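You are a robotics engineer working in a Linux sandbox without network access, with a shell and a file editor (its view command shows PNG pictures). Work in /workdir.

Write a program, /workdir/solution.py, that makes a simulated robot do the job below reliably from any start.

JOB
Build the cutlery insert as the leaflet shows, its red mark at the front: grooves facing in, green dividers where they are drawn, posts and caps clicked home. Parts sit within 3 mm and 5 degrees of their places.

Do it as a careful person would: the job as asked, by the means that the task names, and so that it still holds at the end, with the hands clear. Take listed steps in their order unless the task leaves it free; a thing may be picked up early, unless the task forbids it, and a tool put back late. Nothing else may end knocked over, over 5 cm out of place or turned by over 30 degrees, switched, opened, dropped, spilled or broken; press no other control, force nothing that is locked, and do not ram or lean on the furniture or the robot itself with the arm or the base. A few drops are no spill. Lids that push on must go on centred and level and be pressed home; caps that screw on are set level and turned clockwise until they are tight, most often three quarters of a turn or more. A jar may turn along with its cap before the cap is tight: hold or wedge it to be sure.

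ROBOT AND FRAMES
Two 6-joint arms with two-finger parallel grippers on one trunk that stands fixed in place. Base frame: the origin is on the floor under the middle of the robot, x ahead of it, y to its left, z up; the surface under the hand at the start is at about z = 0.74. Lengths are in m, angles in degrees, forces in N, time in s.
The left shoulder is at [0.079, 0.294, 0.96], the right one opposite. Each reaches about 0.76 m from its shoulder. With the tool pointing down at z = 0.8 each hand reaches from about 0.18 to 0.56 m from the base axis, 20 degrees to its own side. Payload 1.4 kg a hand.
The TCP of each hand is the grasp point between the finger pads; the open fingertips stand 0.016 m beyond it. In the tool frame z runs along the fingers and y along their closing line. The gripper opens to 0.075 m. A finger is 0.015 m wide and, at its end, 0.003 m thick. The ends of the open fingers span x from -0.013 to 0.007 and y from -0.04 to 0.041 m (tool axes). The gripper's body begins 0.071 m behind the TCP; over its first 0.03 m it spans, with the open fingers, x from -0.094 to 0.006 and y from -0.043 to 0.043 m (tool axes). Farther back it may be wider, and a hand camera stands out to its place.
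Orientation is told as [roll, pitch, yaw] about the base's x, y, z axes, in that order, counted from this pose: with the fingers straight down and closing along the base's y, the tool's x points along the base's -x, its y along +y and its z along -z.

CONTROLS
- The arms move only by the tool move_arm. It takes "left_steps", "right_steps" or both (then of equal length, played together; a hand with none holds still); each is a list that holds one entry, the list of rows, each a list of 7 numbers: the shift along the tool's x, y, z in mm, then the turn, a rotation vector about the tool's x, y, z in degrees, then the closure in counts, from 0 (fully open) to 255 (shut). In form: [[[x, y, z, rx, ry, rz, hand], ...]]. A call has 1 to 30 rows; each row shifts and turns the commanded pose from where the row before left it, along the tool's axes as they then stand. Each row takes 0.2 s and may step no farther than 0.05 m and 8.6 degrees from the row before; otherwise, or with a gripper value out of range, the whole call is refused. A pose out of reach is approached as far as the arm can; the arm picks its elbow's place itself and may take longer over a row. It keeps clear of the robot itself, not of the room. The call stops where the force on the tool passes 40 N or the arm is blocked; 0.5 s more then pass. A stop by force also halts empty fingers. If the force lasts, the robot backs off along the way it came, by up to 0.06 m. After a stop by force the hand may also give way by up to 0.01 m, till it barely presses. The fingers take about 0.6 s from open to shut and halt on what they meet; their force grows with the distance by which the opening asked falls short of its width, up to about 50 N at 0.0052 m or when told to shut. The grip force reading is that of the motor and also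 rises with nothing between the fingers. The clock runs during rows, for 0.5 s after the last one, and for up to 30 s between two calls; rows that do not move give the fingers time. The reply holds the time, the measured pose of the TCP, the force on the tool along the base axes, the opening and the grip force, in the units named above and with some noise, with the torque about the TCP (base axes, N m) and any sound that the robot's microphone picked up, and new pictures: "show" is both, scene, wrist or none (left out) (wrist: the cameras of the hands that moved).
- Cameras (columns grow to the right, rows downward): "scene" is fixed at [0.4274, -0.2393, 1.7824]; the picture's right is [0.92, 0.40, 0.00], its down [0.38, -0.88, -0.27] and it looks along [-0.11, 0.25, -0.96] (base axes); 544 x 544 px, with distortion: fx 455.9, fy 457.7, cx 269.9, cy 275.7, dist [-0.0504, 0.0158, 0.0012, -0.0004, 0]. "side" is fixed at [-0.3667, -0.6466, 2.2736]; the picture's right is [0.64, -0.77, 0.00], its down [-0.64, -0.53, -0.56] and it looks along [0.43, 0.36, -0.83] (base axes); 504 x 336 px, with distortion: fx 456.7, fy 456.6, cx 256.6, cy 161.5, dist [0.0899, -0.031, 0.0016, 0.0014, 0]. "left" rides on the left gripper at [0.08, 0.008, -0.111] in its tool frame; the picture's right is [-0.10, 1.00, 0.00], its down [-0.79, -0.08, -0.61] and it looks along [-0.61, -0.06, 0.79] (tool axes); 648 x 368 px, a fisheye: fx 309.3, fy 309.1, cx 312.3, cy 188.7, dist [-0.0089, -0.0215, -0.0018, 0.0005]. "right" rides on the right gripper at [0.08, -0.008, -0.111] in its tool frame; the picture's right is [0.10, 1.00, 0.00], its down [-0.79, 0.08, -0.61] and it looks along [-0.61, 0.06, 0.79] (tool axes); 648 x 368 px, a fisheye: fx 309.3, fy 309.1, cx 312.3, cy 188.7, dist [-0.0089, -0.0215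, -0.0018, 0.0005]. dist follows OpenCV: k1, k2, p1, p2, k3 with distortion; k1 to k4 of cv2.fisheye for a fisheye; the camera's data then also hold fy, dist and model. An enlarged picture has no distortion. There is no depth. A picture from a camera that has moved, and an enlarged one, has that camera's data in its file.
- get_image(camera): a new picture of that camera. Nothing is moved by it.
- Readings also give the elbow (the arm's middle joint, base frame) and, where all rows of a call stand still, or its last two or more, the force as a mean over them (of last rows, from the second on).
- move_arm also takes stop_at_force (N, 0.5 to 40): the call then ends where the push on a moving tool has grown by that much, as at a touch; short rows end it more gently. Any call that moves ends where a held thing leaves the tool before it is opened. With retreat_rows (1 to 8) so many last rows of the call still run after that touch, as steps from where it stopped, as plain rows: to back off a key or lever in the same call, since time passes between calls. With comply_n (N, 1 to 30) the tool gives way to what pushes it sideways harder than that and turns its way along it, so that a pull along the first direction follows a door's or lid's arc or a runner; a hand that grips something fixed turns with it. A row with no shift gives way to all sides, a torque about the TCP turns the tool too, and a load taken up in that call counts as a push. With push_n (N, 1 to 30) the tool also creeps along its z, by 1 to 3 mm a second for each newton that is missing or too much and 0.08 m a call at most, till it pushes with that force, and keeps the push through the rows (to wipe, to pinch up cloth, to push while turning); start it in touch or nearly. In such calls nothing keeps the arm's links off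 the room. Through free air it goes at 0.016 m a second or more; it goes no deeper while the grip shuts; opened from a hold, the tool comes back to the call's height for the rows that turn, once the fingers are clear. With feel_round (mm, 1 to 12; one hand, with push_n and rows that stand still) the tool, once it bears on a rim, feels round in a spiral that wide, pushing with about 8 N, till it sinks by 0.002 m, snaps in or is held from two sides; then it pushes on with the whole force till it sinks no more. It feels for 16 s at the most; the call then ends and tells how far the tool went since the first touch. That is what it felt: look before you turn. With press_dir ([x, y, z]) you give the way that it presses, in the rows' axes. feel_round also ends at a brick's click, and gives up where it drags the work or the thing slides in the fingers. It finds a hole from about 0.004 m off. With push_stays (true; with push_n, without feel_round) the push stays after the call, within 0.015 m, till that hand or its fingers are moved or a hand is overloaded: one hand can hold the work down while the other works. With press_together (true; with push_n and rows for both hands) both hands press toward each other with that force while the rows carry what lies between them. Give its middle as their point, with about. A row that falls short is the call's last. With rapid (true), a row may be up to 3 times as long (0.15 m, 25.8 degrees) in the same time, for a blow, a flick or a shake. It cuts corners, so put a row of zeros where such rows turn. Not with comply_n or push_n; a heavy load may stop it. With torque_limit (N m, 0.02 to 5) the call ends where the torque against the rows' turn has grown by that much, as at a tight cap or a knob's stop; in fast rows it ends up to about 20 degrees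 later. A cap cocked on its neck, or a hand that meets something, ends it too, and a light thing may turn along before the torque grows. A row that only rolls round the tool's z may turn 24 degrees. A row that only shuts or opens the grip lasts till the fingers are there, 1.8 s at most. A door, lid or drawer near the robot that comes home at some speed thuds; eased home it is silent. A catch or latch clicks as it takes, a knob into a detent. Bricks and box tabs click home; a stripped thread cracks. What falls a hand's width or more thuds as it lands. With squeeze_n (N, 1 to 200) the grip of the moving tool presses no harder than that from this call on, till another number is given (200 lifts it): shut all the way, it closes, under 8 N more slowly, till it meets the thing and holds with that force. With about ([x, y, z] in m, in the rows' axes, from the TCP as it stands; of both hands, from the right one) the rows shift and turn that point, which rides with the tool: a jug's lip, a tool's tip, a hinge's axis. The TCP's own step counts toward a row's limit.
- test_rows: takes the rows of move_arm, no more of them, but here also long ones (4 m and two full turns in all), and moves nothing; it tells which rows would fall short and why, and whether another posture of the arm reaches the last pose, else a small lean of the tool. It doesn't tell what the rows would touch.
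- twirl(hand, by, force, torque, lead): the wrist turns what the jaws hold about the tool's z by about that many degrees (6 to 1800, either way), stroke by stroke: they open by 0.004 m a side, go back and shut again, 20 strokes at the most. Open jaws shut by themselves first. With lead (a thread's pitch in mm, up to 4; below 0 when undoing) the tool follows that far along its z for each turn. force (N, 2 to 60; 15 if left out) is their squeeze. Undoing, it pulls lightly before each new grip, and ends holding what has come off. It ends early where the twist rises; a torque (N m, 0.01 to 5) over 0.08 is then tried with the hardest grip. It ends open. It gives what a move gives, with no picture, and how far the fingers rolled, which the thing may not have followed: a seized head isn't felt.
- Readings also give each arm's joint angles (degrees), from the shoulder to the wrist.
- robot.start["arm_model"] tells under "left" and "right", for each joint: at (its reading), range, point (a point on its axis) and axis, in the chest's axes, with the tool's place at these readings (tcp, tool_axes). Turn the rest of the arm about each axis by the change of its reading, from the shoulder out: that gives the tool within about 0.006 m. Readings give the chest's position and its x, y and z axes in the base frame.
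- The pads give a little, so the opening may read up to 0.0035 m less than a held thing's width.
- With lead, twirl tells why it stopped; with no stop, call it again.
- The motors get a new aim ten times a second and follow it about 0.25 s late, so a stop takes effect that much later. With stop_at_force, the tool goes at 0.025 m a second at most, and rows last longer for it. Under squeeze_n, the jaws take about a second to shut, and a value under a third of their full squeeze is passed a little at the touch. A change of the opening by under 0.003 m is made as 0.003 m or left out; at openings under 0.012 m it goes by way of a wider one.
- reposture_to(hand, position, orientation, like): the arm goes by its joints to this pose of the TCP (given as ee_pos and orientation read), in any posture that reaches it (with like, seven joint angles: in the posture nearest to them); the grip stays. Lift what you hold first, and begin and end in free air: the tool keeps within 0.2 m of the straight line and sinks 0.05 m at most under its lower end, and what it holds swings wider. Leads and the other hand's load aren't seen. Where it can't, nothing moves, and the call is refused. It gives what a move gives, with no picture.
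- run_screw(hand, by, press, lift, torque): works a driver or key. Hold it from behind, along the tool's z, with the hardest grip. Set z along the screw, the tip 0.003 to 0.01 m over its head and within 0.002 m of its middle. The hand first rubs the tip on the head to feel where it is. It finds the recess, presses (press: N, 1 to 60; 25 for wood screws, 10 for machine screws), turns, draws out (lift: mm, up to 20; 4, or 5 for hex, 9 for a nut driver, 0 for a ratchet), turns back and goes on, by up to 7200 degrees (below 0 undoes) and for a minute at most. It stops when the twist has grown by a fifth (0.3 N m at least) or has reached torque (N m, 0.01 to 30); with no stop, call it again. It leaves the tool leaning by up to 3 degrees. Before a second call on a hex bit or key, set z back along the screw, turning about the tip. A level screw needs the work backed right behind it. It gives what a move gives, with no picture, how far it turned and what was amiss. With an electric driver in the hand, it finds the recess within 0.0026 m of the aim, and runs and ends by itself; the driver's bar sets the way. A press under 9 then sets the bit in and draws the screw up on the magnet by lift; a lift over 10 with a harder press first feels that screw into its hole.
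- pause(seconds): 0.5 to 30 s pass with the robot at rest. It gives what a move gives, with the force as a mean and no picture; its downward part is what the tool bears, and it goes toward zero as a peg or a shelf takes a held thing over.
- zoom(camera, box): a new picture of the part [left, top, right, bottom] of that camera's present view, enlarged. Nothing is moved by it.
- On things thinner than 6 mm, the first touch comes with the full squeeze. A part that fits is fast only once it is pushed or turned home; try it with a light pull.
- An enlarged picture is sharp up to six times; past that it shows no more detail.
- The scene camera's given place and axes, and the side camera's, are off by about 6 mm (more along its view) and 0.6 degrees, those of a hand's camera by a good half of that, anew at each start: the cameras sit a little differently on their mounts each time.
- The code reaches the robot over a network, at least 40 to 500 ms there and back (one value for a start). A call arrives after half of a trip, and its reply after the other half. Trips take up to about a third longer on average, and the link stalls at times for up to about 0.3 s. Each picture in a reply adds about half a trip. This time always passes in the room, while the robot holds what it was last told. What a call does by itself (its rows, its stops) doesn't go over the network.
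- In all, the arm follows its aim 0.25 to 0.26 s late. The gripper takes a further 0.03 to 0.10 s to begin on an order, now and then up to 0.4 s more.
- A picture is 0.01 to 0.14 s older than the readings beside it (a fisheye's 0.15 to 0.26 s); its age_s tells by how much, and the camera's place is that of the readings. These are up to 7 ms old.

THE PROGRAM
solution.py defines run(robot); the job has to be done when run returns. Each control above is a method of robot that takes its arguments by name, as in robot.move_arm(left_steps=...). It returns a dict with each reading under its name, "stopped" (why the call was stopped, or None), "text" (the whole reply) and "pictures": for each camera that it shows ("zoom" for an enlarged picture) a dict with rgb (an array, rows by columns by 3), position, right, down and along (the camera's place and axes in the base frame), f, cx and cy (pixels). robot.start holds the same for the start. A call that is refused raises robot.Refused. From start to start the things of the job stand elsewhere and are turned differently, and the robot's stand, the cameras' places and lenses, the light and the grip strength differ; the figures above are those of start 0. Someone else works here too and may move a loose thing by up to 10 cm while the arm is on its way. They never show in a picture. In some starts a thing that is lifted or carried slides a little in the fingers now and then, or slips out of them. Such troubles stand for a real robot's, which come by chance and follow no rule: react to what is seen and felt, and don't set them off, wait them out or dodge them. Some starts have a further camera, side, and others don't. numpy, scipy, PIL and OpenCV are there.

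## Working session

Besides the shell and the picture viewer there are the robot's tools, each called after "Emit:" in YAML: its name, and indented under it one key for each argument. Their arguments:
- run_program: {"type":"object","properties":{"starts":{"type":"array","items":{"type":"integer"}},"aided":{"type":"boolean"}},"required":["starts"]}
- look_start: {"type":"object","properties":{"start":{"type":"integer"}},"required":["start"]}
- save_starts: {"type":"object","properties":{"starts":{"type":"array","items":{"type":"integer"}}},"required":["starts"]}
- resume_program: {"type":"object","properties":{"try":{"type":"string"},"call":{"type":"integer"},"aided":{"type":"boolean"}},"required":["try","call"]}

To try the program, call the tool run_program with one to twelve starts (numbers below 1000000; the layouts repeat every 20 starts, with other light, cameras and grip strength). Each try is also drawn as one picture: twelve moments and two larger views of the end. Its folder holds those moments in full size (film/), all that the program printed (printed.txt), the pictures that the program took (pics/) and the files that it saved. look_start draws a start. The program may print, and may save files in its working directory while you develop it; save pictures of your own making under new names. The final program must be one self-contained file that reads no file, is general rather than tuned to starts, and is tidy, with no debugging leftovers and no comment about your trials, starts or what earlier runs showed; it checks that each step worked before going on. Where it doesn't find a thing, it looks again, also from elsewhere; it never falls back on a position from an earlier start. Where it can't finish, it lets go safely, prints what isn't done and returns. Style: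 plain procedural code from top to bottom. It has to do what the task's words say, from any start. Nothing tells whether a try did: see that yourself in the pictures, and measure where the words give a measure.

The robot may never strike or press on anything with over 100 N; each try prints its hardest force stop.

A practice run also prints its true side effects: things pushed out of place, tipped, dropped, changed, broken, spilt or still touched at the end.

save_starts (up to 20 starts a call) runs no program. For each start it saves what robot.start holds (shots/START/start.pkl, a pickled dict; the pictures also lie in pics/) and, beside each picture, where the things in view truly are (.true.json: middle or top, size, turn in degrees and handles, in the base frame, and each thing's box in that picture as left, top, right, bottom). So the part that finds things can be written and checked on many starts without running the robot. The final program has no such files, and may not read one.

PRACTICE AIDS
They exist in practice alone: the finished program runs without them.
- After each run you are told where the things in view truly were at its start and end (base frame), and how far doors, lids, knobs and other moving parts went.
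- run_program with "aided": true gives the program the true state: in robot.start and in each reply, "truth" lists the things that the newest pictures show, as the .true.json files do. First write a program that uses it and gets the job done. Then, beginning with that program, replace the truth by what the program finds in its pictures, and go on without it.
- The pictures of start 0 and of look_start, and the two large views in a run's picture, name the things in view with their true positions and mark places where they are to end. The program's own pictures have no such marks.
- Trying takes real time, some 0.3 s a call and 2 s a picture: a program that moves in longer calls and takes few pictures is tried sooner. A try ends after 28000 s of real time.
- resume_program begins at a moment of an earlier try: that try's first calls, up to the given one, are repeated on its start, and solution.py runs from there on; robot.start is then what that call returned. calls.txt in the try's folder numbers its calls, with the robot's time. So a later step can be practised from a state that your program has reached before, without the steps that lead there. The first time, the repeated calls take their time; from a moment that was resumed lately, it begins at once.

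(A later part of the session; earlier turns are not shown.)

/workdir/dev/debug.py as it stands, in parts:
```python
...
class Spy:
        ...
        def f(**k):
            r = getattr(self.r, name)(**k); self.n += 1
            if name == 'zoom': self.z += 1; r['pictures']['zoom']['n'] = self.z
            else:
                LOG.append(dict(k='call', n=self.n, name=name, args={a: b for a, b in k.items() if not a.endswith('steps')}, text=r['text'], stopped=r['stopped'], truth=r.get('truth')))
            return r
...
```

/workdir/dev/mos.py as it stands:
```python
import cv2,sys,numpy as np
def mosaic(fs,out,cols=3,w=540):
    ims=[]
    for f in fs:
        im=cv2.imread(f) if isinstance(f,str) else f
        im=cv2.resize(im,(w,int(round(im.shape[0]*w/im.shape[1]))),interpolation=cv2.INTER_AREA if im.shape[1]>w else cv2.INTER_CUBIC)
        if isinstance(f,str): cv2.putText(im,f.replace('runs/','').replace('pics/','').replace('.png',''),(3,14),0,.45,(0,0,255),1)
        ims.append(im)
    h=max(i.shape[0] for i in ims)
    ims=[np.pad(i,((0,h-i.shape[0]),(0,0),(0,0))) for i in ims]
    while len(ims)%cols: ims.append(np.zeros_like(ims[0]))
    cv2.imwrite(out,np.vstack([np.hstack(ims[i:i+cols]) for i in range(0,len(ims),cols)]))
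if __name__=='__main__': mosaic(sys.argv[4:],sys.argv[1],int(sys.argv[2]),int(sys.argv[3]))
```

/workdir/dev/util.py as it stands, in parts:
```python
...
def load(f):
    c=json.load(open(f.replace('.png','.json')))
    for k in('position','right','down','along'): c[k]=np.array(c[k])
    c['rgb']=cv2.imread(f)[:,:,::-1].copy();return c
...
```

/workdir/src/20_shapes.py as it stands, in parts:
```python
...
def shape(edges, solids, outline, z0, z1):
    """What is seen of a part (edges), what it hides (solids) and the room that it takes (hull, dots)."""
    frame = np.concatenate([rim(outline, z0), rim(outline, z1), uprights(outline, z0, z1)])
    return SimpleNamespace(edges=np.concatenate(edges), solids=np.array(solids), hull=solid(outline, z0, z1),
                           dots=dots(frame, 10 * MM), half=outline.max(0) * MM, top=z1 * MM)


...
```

View /workdir/v/a.png

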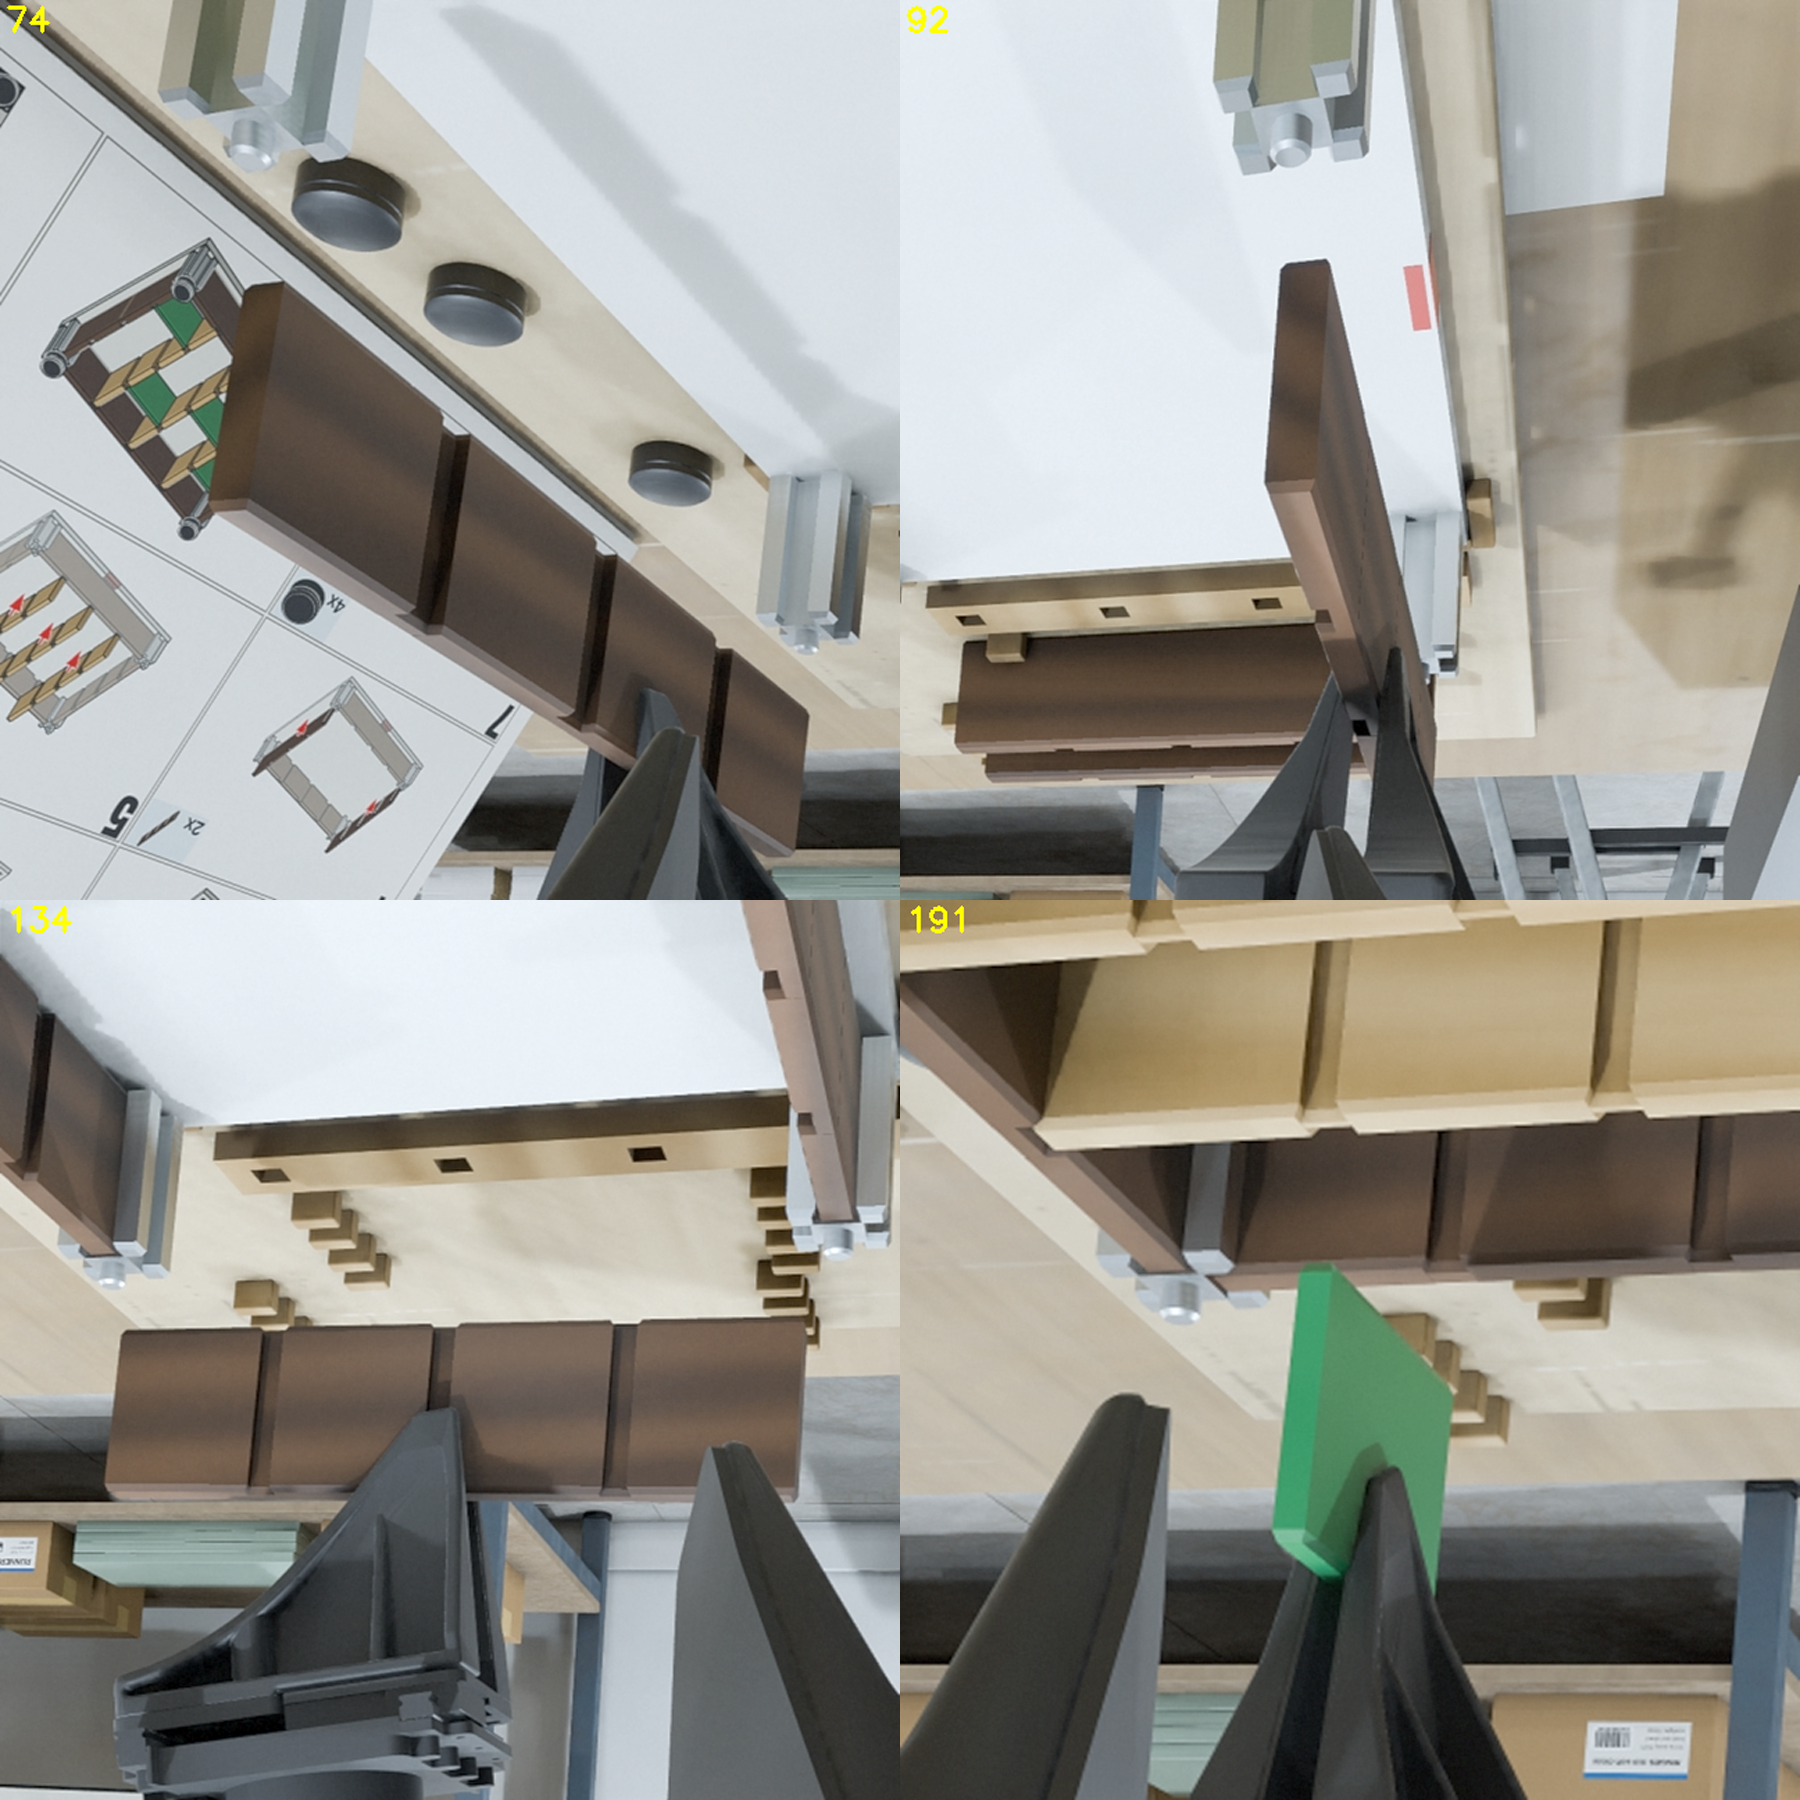

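```bash
cd /workdir && python3 dev/show.py 12_0 335 356 -k fit | cut -c1-200; python3 - <<'E'
import cv2,glob
Z=sorted(glob.glob('runs/012_start0/pics/*zoom.png'),key=lambda f:int(f.split('/')[-1].split('_')[0]))
import numpy as np
def crop(n,x0,y0,w,s):
    im=cv2.imread(Z[n-1]);k=im.shape[0]/900
    im=im[int(y0*k):int((y0+w)*k),int(x0*k):int((x0+w)*k)]
    return (255*(cv2.resize(im,(s,s),interpolation=cv2.INTER_CUBIC)/255.)**.6).astype(np.uint8)
cv2.imwrite('v/a.png',np.hstack([crop(92,320,80,220,600),crop(74,200,130,350,600),crop(134,90,400,200,600)]))
E
```

```text
n336 [559] kit 0.68 [ 0.01  0.11  0.19  0.02 -0.   -0.03] sd [0.28 0.29 0.17 0.03 0.03 0.04] [(130, 947)]
n337 [560] kit 0.65 [ 0.91  0.98 -0.77 -0.04 -0.27 -0.1 ] sd [0.54 0.46 0.27 0.11 0.12 0.06] [(131, 120)]
n337 [561] short wall 0.65 [ 0.86 -0.02 -2.82 -0.56 -0.2   0.18] sd [0.11 0.03 0.14 0.08 0.1  0.03] [(130, 145), (131, 176)]
n339 [564] kit 0.63 [-0.13 -0.28 -0.04 -0.03  0.02 -0.  ] sd [0.35 0.34 0.27 0.03 0.03 0.04] [(132, 569)]
n340 [565] kit 0.62 [-0.34 -1.47  1.34 -0.23 -0.02  0.13] sd [0.61 0.93 0.6  0.18 0.13 0.11] [(133, 120)]
n340 [566] short wall 0.69 [-0.71 -0.11  1.54  0.3   0.29 -0.09] sd [0.07 0.03 0.07 0.08 0.06 0.03] [(132, 136), (133, 180)]
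n343 [569] kit 0.65 [-0.08 -0.22 -0.06 -0.02  0.01  0.02] sd [0.32 0.32 0.26 0.03 0.03 0.04] [(135, 648)]
n344 [570] kit 0.65 [ 0.08 -0.5   0.76 -0.17  0.05  0.09] sd [0.53 0.84 0.54 0.17 0.13 0.11] [(136, 107)]
n344 [571] short wall 0.70 [-0.1  -0.01  0.22  0.03  0.02 -0.02] sd [0.07 0.03 0.07 0.08 0.06 0.03] [(135, 148), (136, 178)]
n346 [575] kit 0.63 [ 0.01 -0.39 -0.09 -0.15 -0.14 -0.02] sd [0.48 0.74 0.48 0.15 0.11 0.09] [(137, 109)]
n348 [579] kit 0.64 [ 0.27 -0.41  0.4  -0.06  0.06  0.06] sd [0.43 0.67 0.43 0.14 0.1  0.09] [(138, 109)]
n354 [590] kit 0.67 [-0.12  0.01  0.34  0.02  0.   -0.03] sd [0.32 0.34 0.26 0.03 0.03 0.04] [(139, 808)]
n355 [591] kit 0.67 [ 0.23 -0.2   0.06 -0.09  0.03 -0.02] sd [0.35 0.67 0.39 0.15 0.09 0.07] [(140, 386)]
n355 [592] short wall 0.72 [-0.52  0.23  0.11  0.04 -0.01  0.09] sd [0.08 0.07 0.06 0.09 0.06 0.03] [(139, 157), (140, 226)]
```

View /workdir/v/a.png

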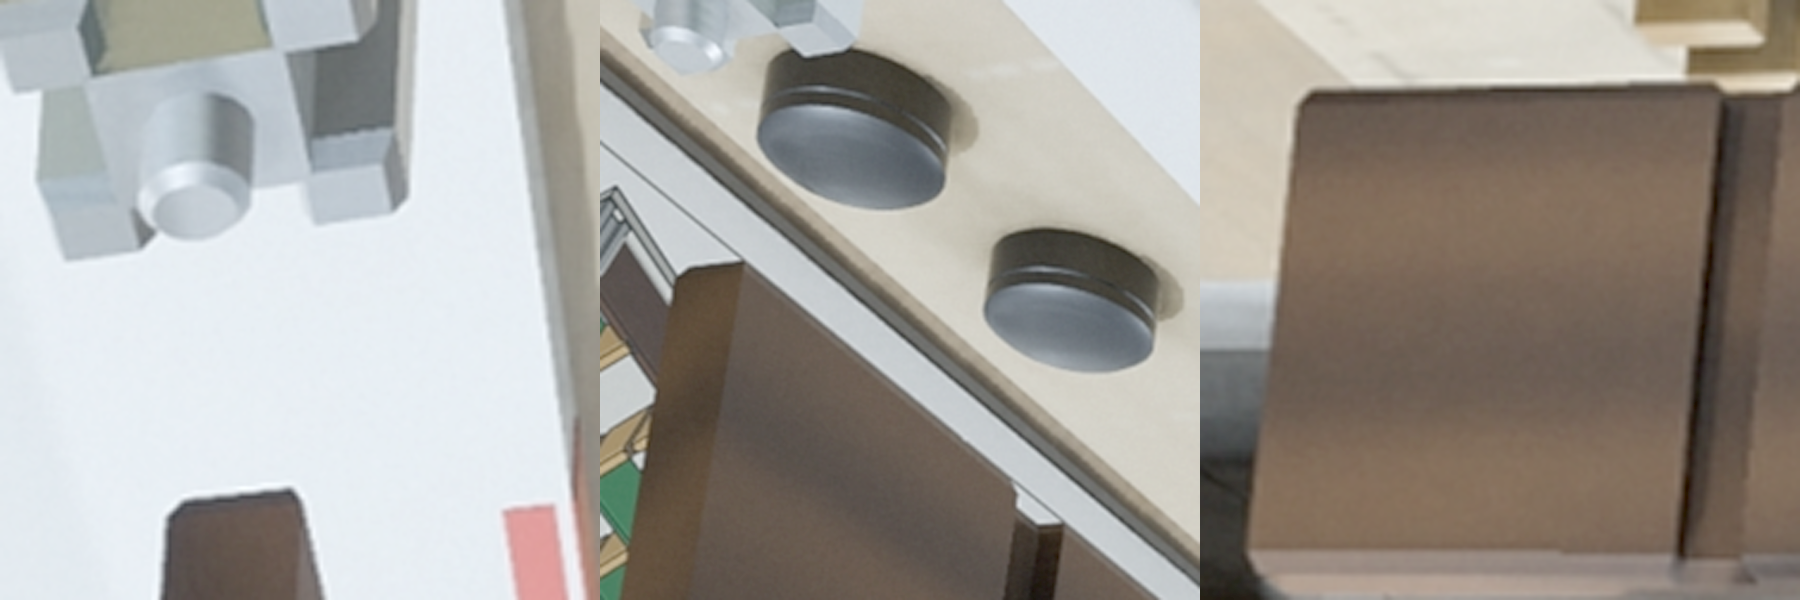

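```bash
cd /workdir && ls shots/8 shots/8/pics; cat dev/mos.py; python3 - <<'E'
import pickle,cv2,numpy as np,sys
sys.path.insert(0,'dev')
from mos import mosaic
org={0:(.39,0),13:(.39,0),17:(.39,.05),1:(.44,0),3:(.44,0),4:(.44,0),6:(.44,0),2:(.44,.05),5:(.44,.05),7:(.44,.05),9:(.44,.05),12:(.44,.05),15:(.44,.05),18:(.44,.05),14:(.49,.05),19:(.49,.05),11:(.54,0),16:(.54,0),8:(.54,.05),10:(.54,.05)}
ims=[]
for s in (0,17,1,4,2,7,12,14,19,11,16,8):
    st=pickle.load(open(f'shots/{s}/start.pkl','rb'));p=st['pictures']['scene']
    x0,y0=org[s]
    X,Y=np.meshgrid(np.linspace(.45,-.45,450),np.linspace(.6,-.6,600),indexing='ij')
    P=np.stack([X+x0,Y+y0,0*X+.745],-1)-p['position']
    R=np.c_[p['right'],p['down'],p['along']];c=P@R
    u=c[...,:2]/c[...,2:];d=p.get('dist',[0]*5);r2=(u**2).sum(-1,keepdims=True)
    u=u*(1+d[0]*r2+d[1]*r2**2)*p['f']+(p['cx'],p['cy'])
    im=cv2.remap(p['rgb'][...,::-1].copy(),u[...,0].astype('f'),u[...,1].astype('f'),1)
    cv2.putText(im,f'{s} {org[s]}',(4,20),0,.7,(0,255,255),2)
    ims.append(im)
mosaic(ims,'v/a.png',3,600)
E
```

```text
shots/8:
pics
start.pkl

shots/8/pics:
000_left.json
000_left.png
000_left.true.json
000_right.json
000_right.png
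000_right.true.json
000_scene.json
000_scene.png
000_scene.true.json
000_side.json
000_side.png
000_side.true.json
import cv2,sys,numpy as np
def mosaic(fs,out,cols=3,w=540):
    ims=[]
    for f in fs:
        im=cv2.imread(f) if isinstance(f,str) else f
        im=cv2.resize(im,(w,int(round(im.shape[0]*w/im.shape[1]))),interpolation=cv2.INTER_AREA if im.shape[1]>w else cv2.INTER_CUBIC)
        if isinstance(f,str): cv2.putText(im,f.replace('runs/','').replace('pics/','').replace('.png',''),(3,14),0,.45,(0,0,255),1)
        ims.append(im)
    h=max(i.shape[0] for i in ims)
    ims=[np.pad(i,((0,h-i.shape[0]),(0,0),(0,0))) for i in ims]
    while len(ims)%cols: ims.append(np.zeros_like(ims[0]))
    cv2.imwrite(out,np.vstack([np.hstack(ims[i:i+cols]) for i in range(0,len(ims),cols)]))
if __name__=='__main__': mosaic(sys.argv[4:],sys.argv[1],int(sys.argv[2]),int(sys.argv[3]))
```

View /workdir/v/a.png

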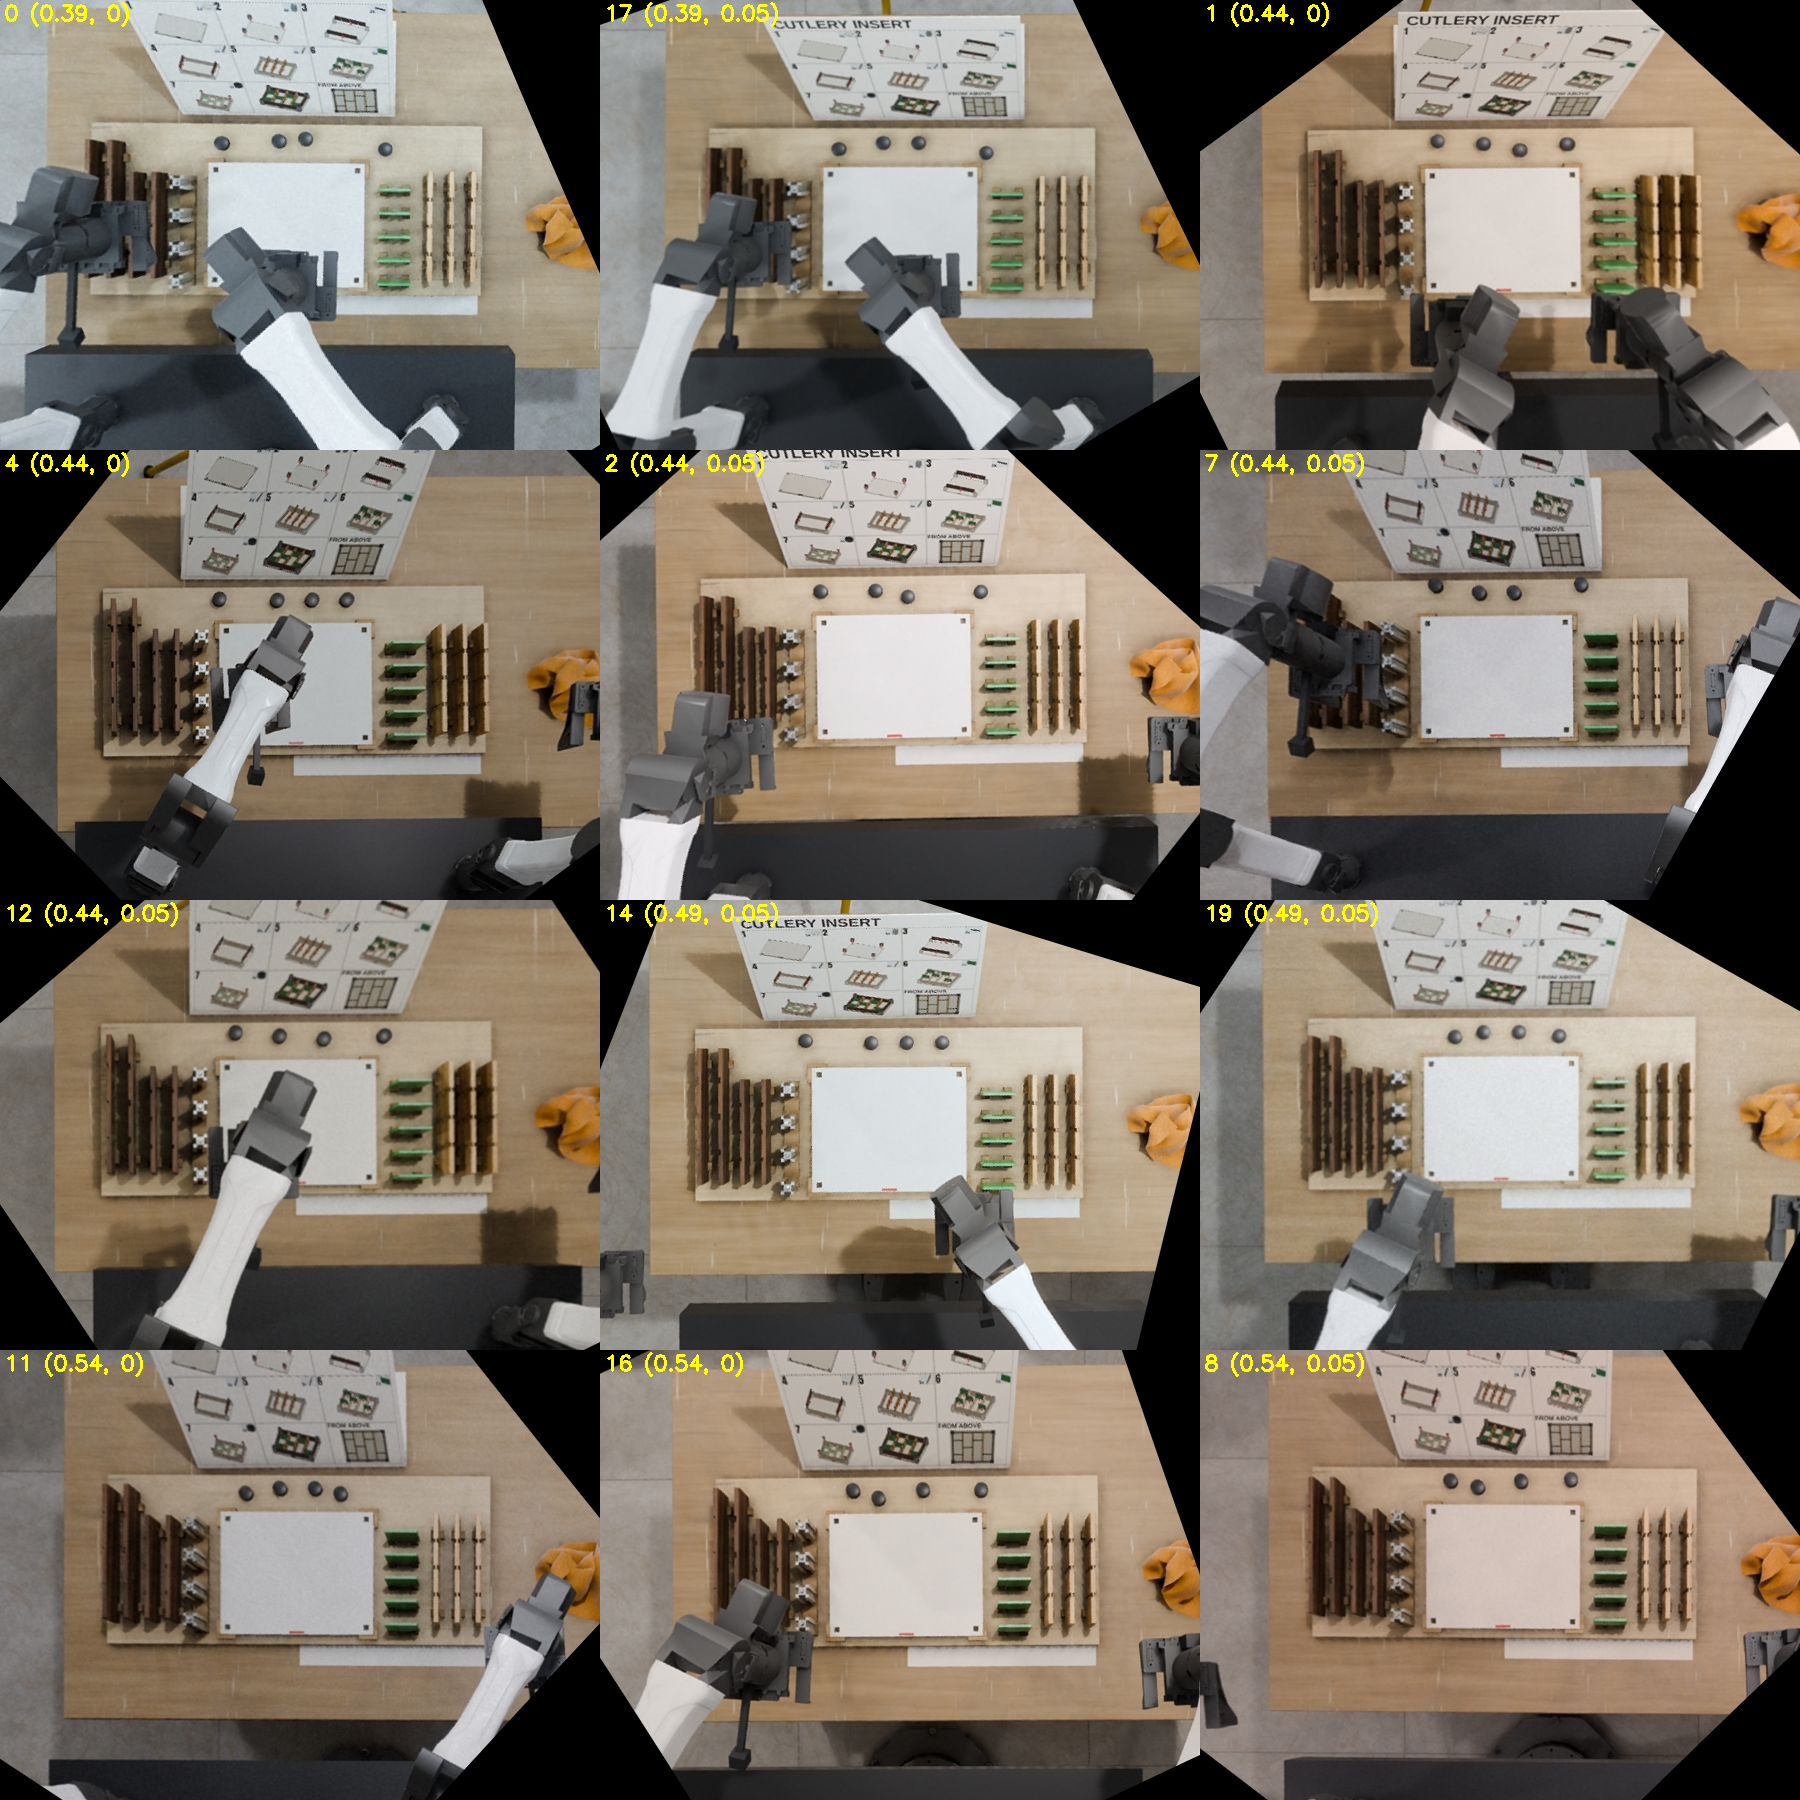

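```bash
cd /workdir && cat > dev/lf.py <<'E'
import pickle,glob,json,cv2,numpy as np,sys
from numpy.linalg import inv
sys.path.insert(0,'dev');from mos import mosaic
d='runs/012_start0';L=pickle.load(open(d+'/log.pkl','rb'))
Z=sorted(glob.glob(d+'/pics/*zoom.png'),key=lambda f:int(f.split('/')[-1].split('_')[0]))
V={}
for e in L:
    if e['k']=='fit' and e['what']=='kit':
        n,_,fr=e['views'][0];V[n]=inv(e['pose'])@fr
def warp(n,x0,sl,res=1.,U=(-20,320),W=(230,-230)):
    j=json.load(open(Z[n-1][:-3]+'json'));im=cv2.imread(Z[n-1])
    u,w=np.meshgrid(np.arange(U[1],U[0],-res),np.arange(W[0],W[1],-res),indexing='ij')
    P=np.stack([x0+u*np.cos(np.radians(sl)),w,u*np.sin(np.radians(sl))],-1)/1000
    T=inv(V[n]);c=P@T[:3,:3].T+T[:3,3]
    p=c[...,:2]/c[...,2:]*j['f']+(j['cx'],j['cy'])
    return cv2.remap(im,p[...,0].astype('f'),p[...,1].astype('f'),cv2.INTER_CUBIC)
if __name__=='__main__':
    c={n:(warp(n,210,55,4).sum(2)>0).mean() for n in V}
    top=sorted(c,key=lambda n:-c[n])[:60];print([(n,round(c[n],2),(V[n][:3,3]*1000).round().tolist()) for n in top[:60:5]+[1]])
    mosaic([warp(n,210,55) for n in top[:55:5]+[1]],'v/a.png',4,450)
E
python3 dev/lf.py
```

```text
[(1, np.float64(0.95), [42.0, -237.0, 1033.0]), (107, np.float64(0.75), [-165.0, -427.0, 291.0]), (2, np.float64(0.64), [-163.0, 451.0, 260.0]), (116, np.float64(0.63), [-165.0, -428.0, 291.0]), (103, np.float64(0.62), [-145.0, 247.0, 116.0]), (168, np.float64(0.61), [-164.0, 425.0, 290.0]), (80, np.float64(0.59), [-166.0, -428.0, 291.0]), (83, np.float64(0.53), [-166.0, -428.0, 291.0]), (147, np.float64(0.41), [-124.0, 59.0, 217.0]), (177, np.float64(0.34), [-99.0, -76.0, 201.0]), (159, np.float64(0.32), [-164.0, 425.0, 291.0]), (20, np.float64(0.31), [121.0, -263.0, 161.0]), (1, np.float64(0.95), [42.0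, -237.0, 1033.0])]
```

View /workdir/v/a.png

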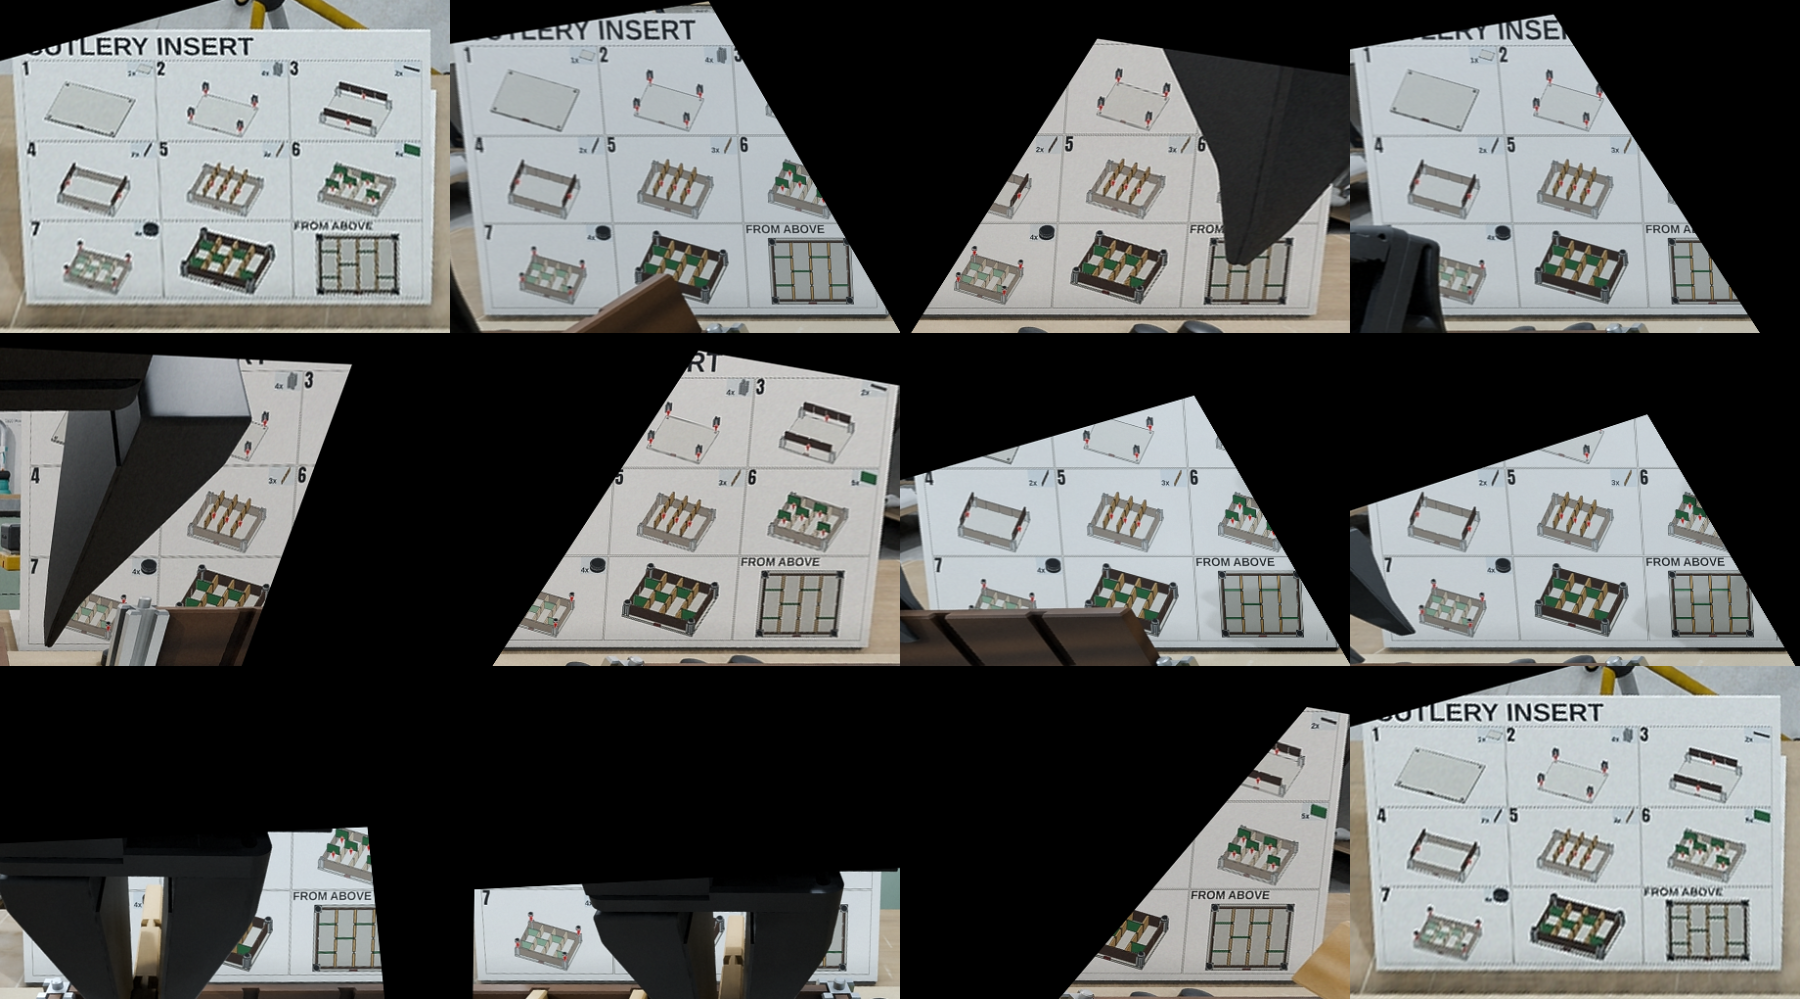

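```bash
cd /workdir && cat > dev/lf2.py <<'E'
from lf import *
best=[]
for x0 in np.arange(205,226,1.):
  for sl in np.arange(56,74,1.):
    A=[warp(n,x0,sl,1.5,(10,250),(60,-70)).astype('f').mean(2) for n in (1,107,168)]
    A=[cv2.GaussianBlur(a,(0,0),1)-cv2.GaussianBlur(a,(0,0),6) for a in A]
    A=[a/np.linalg.norm(a) for a in A]
    best.append(((A[0]*A[1]).sum()+(A[0]*A[2]).sum()+(A[1]*A[2]).sum(),x0,sl))
best.sort(reverse=True);print(best[:4])
_,x0,sl=best[0]
mosaic([warp(n,x0,sl,.2,(0,100),(-50,-190)) for n in (1,168,159,20)],'v/a.png',2,700)
E
python3 dev/lf2.py
```

```text
[(np.float32(2.558547), np.float64(222.0), np.float64(60.0)), (np.float32(2.4067774), np.float64(223.0), np.float64(60.0)), (np.float32(2.379097), np.float64(221.0), np.float64(60.0)), (np.float32(2.3249595), np.float64(224.0), np.float64(61.0))]
```

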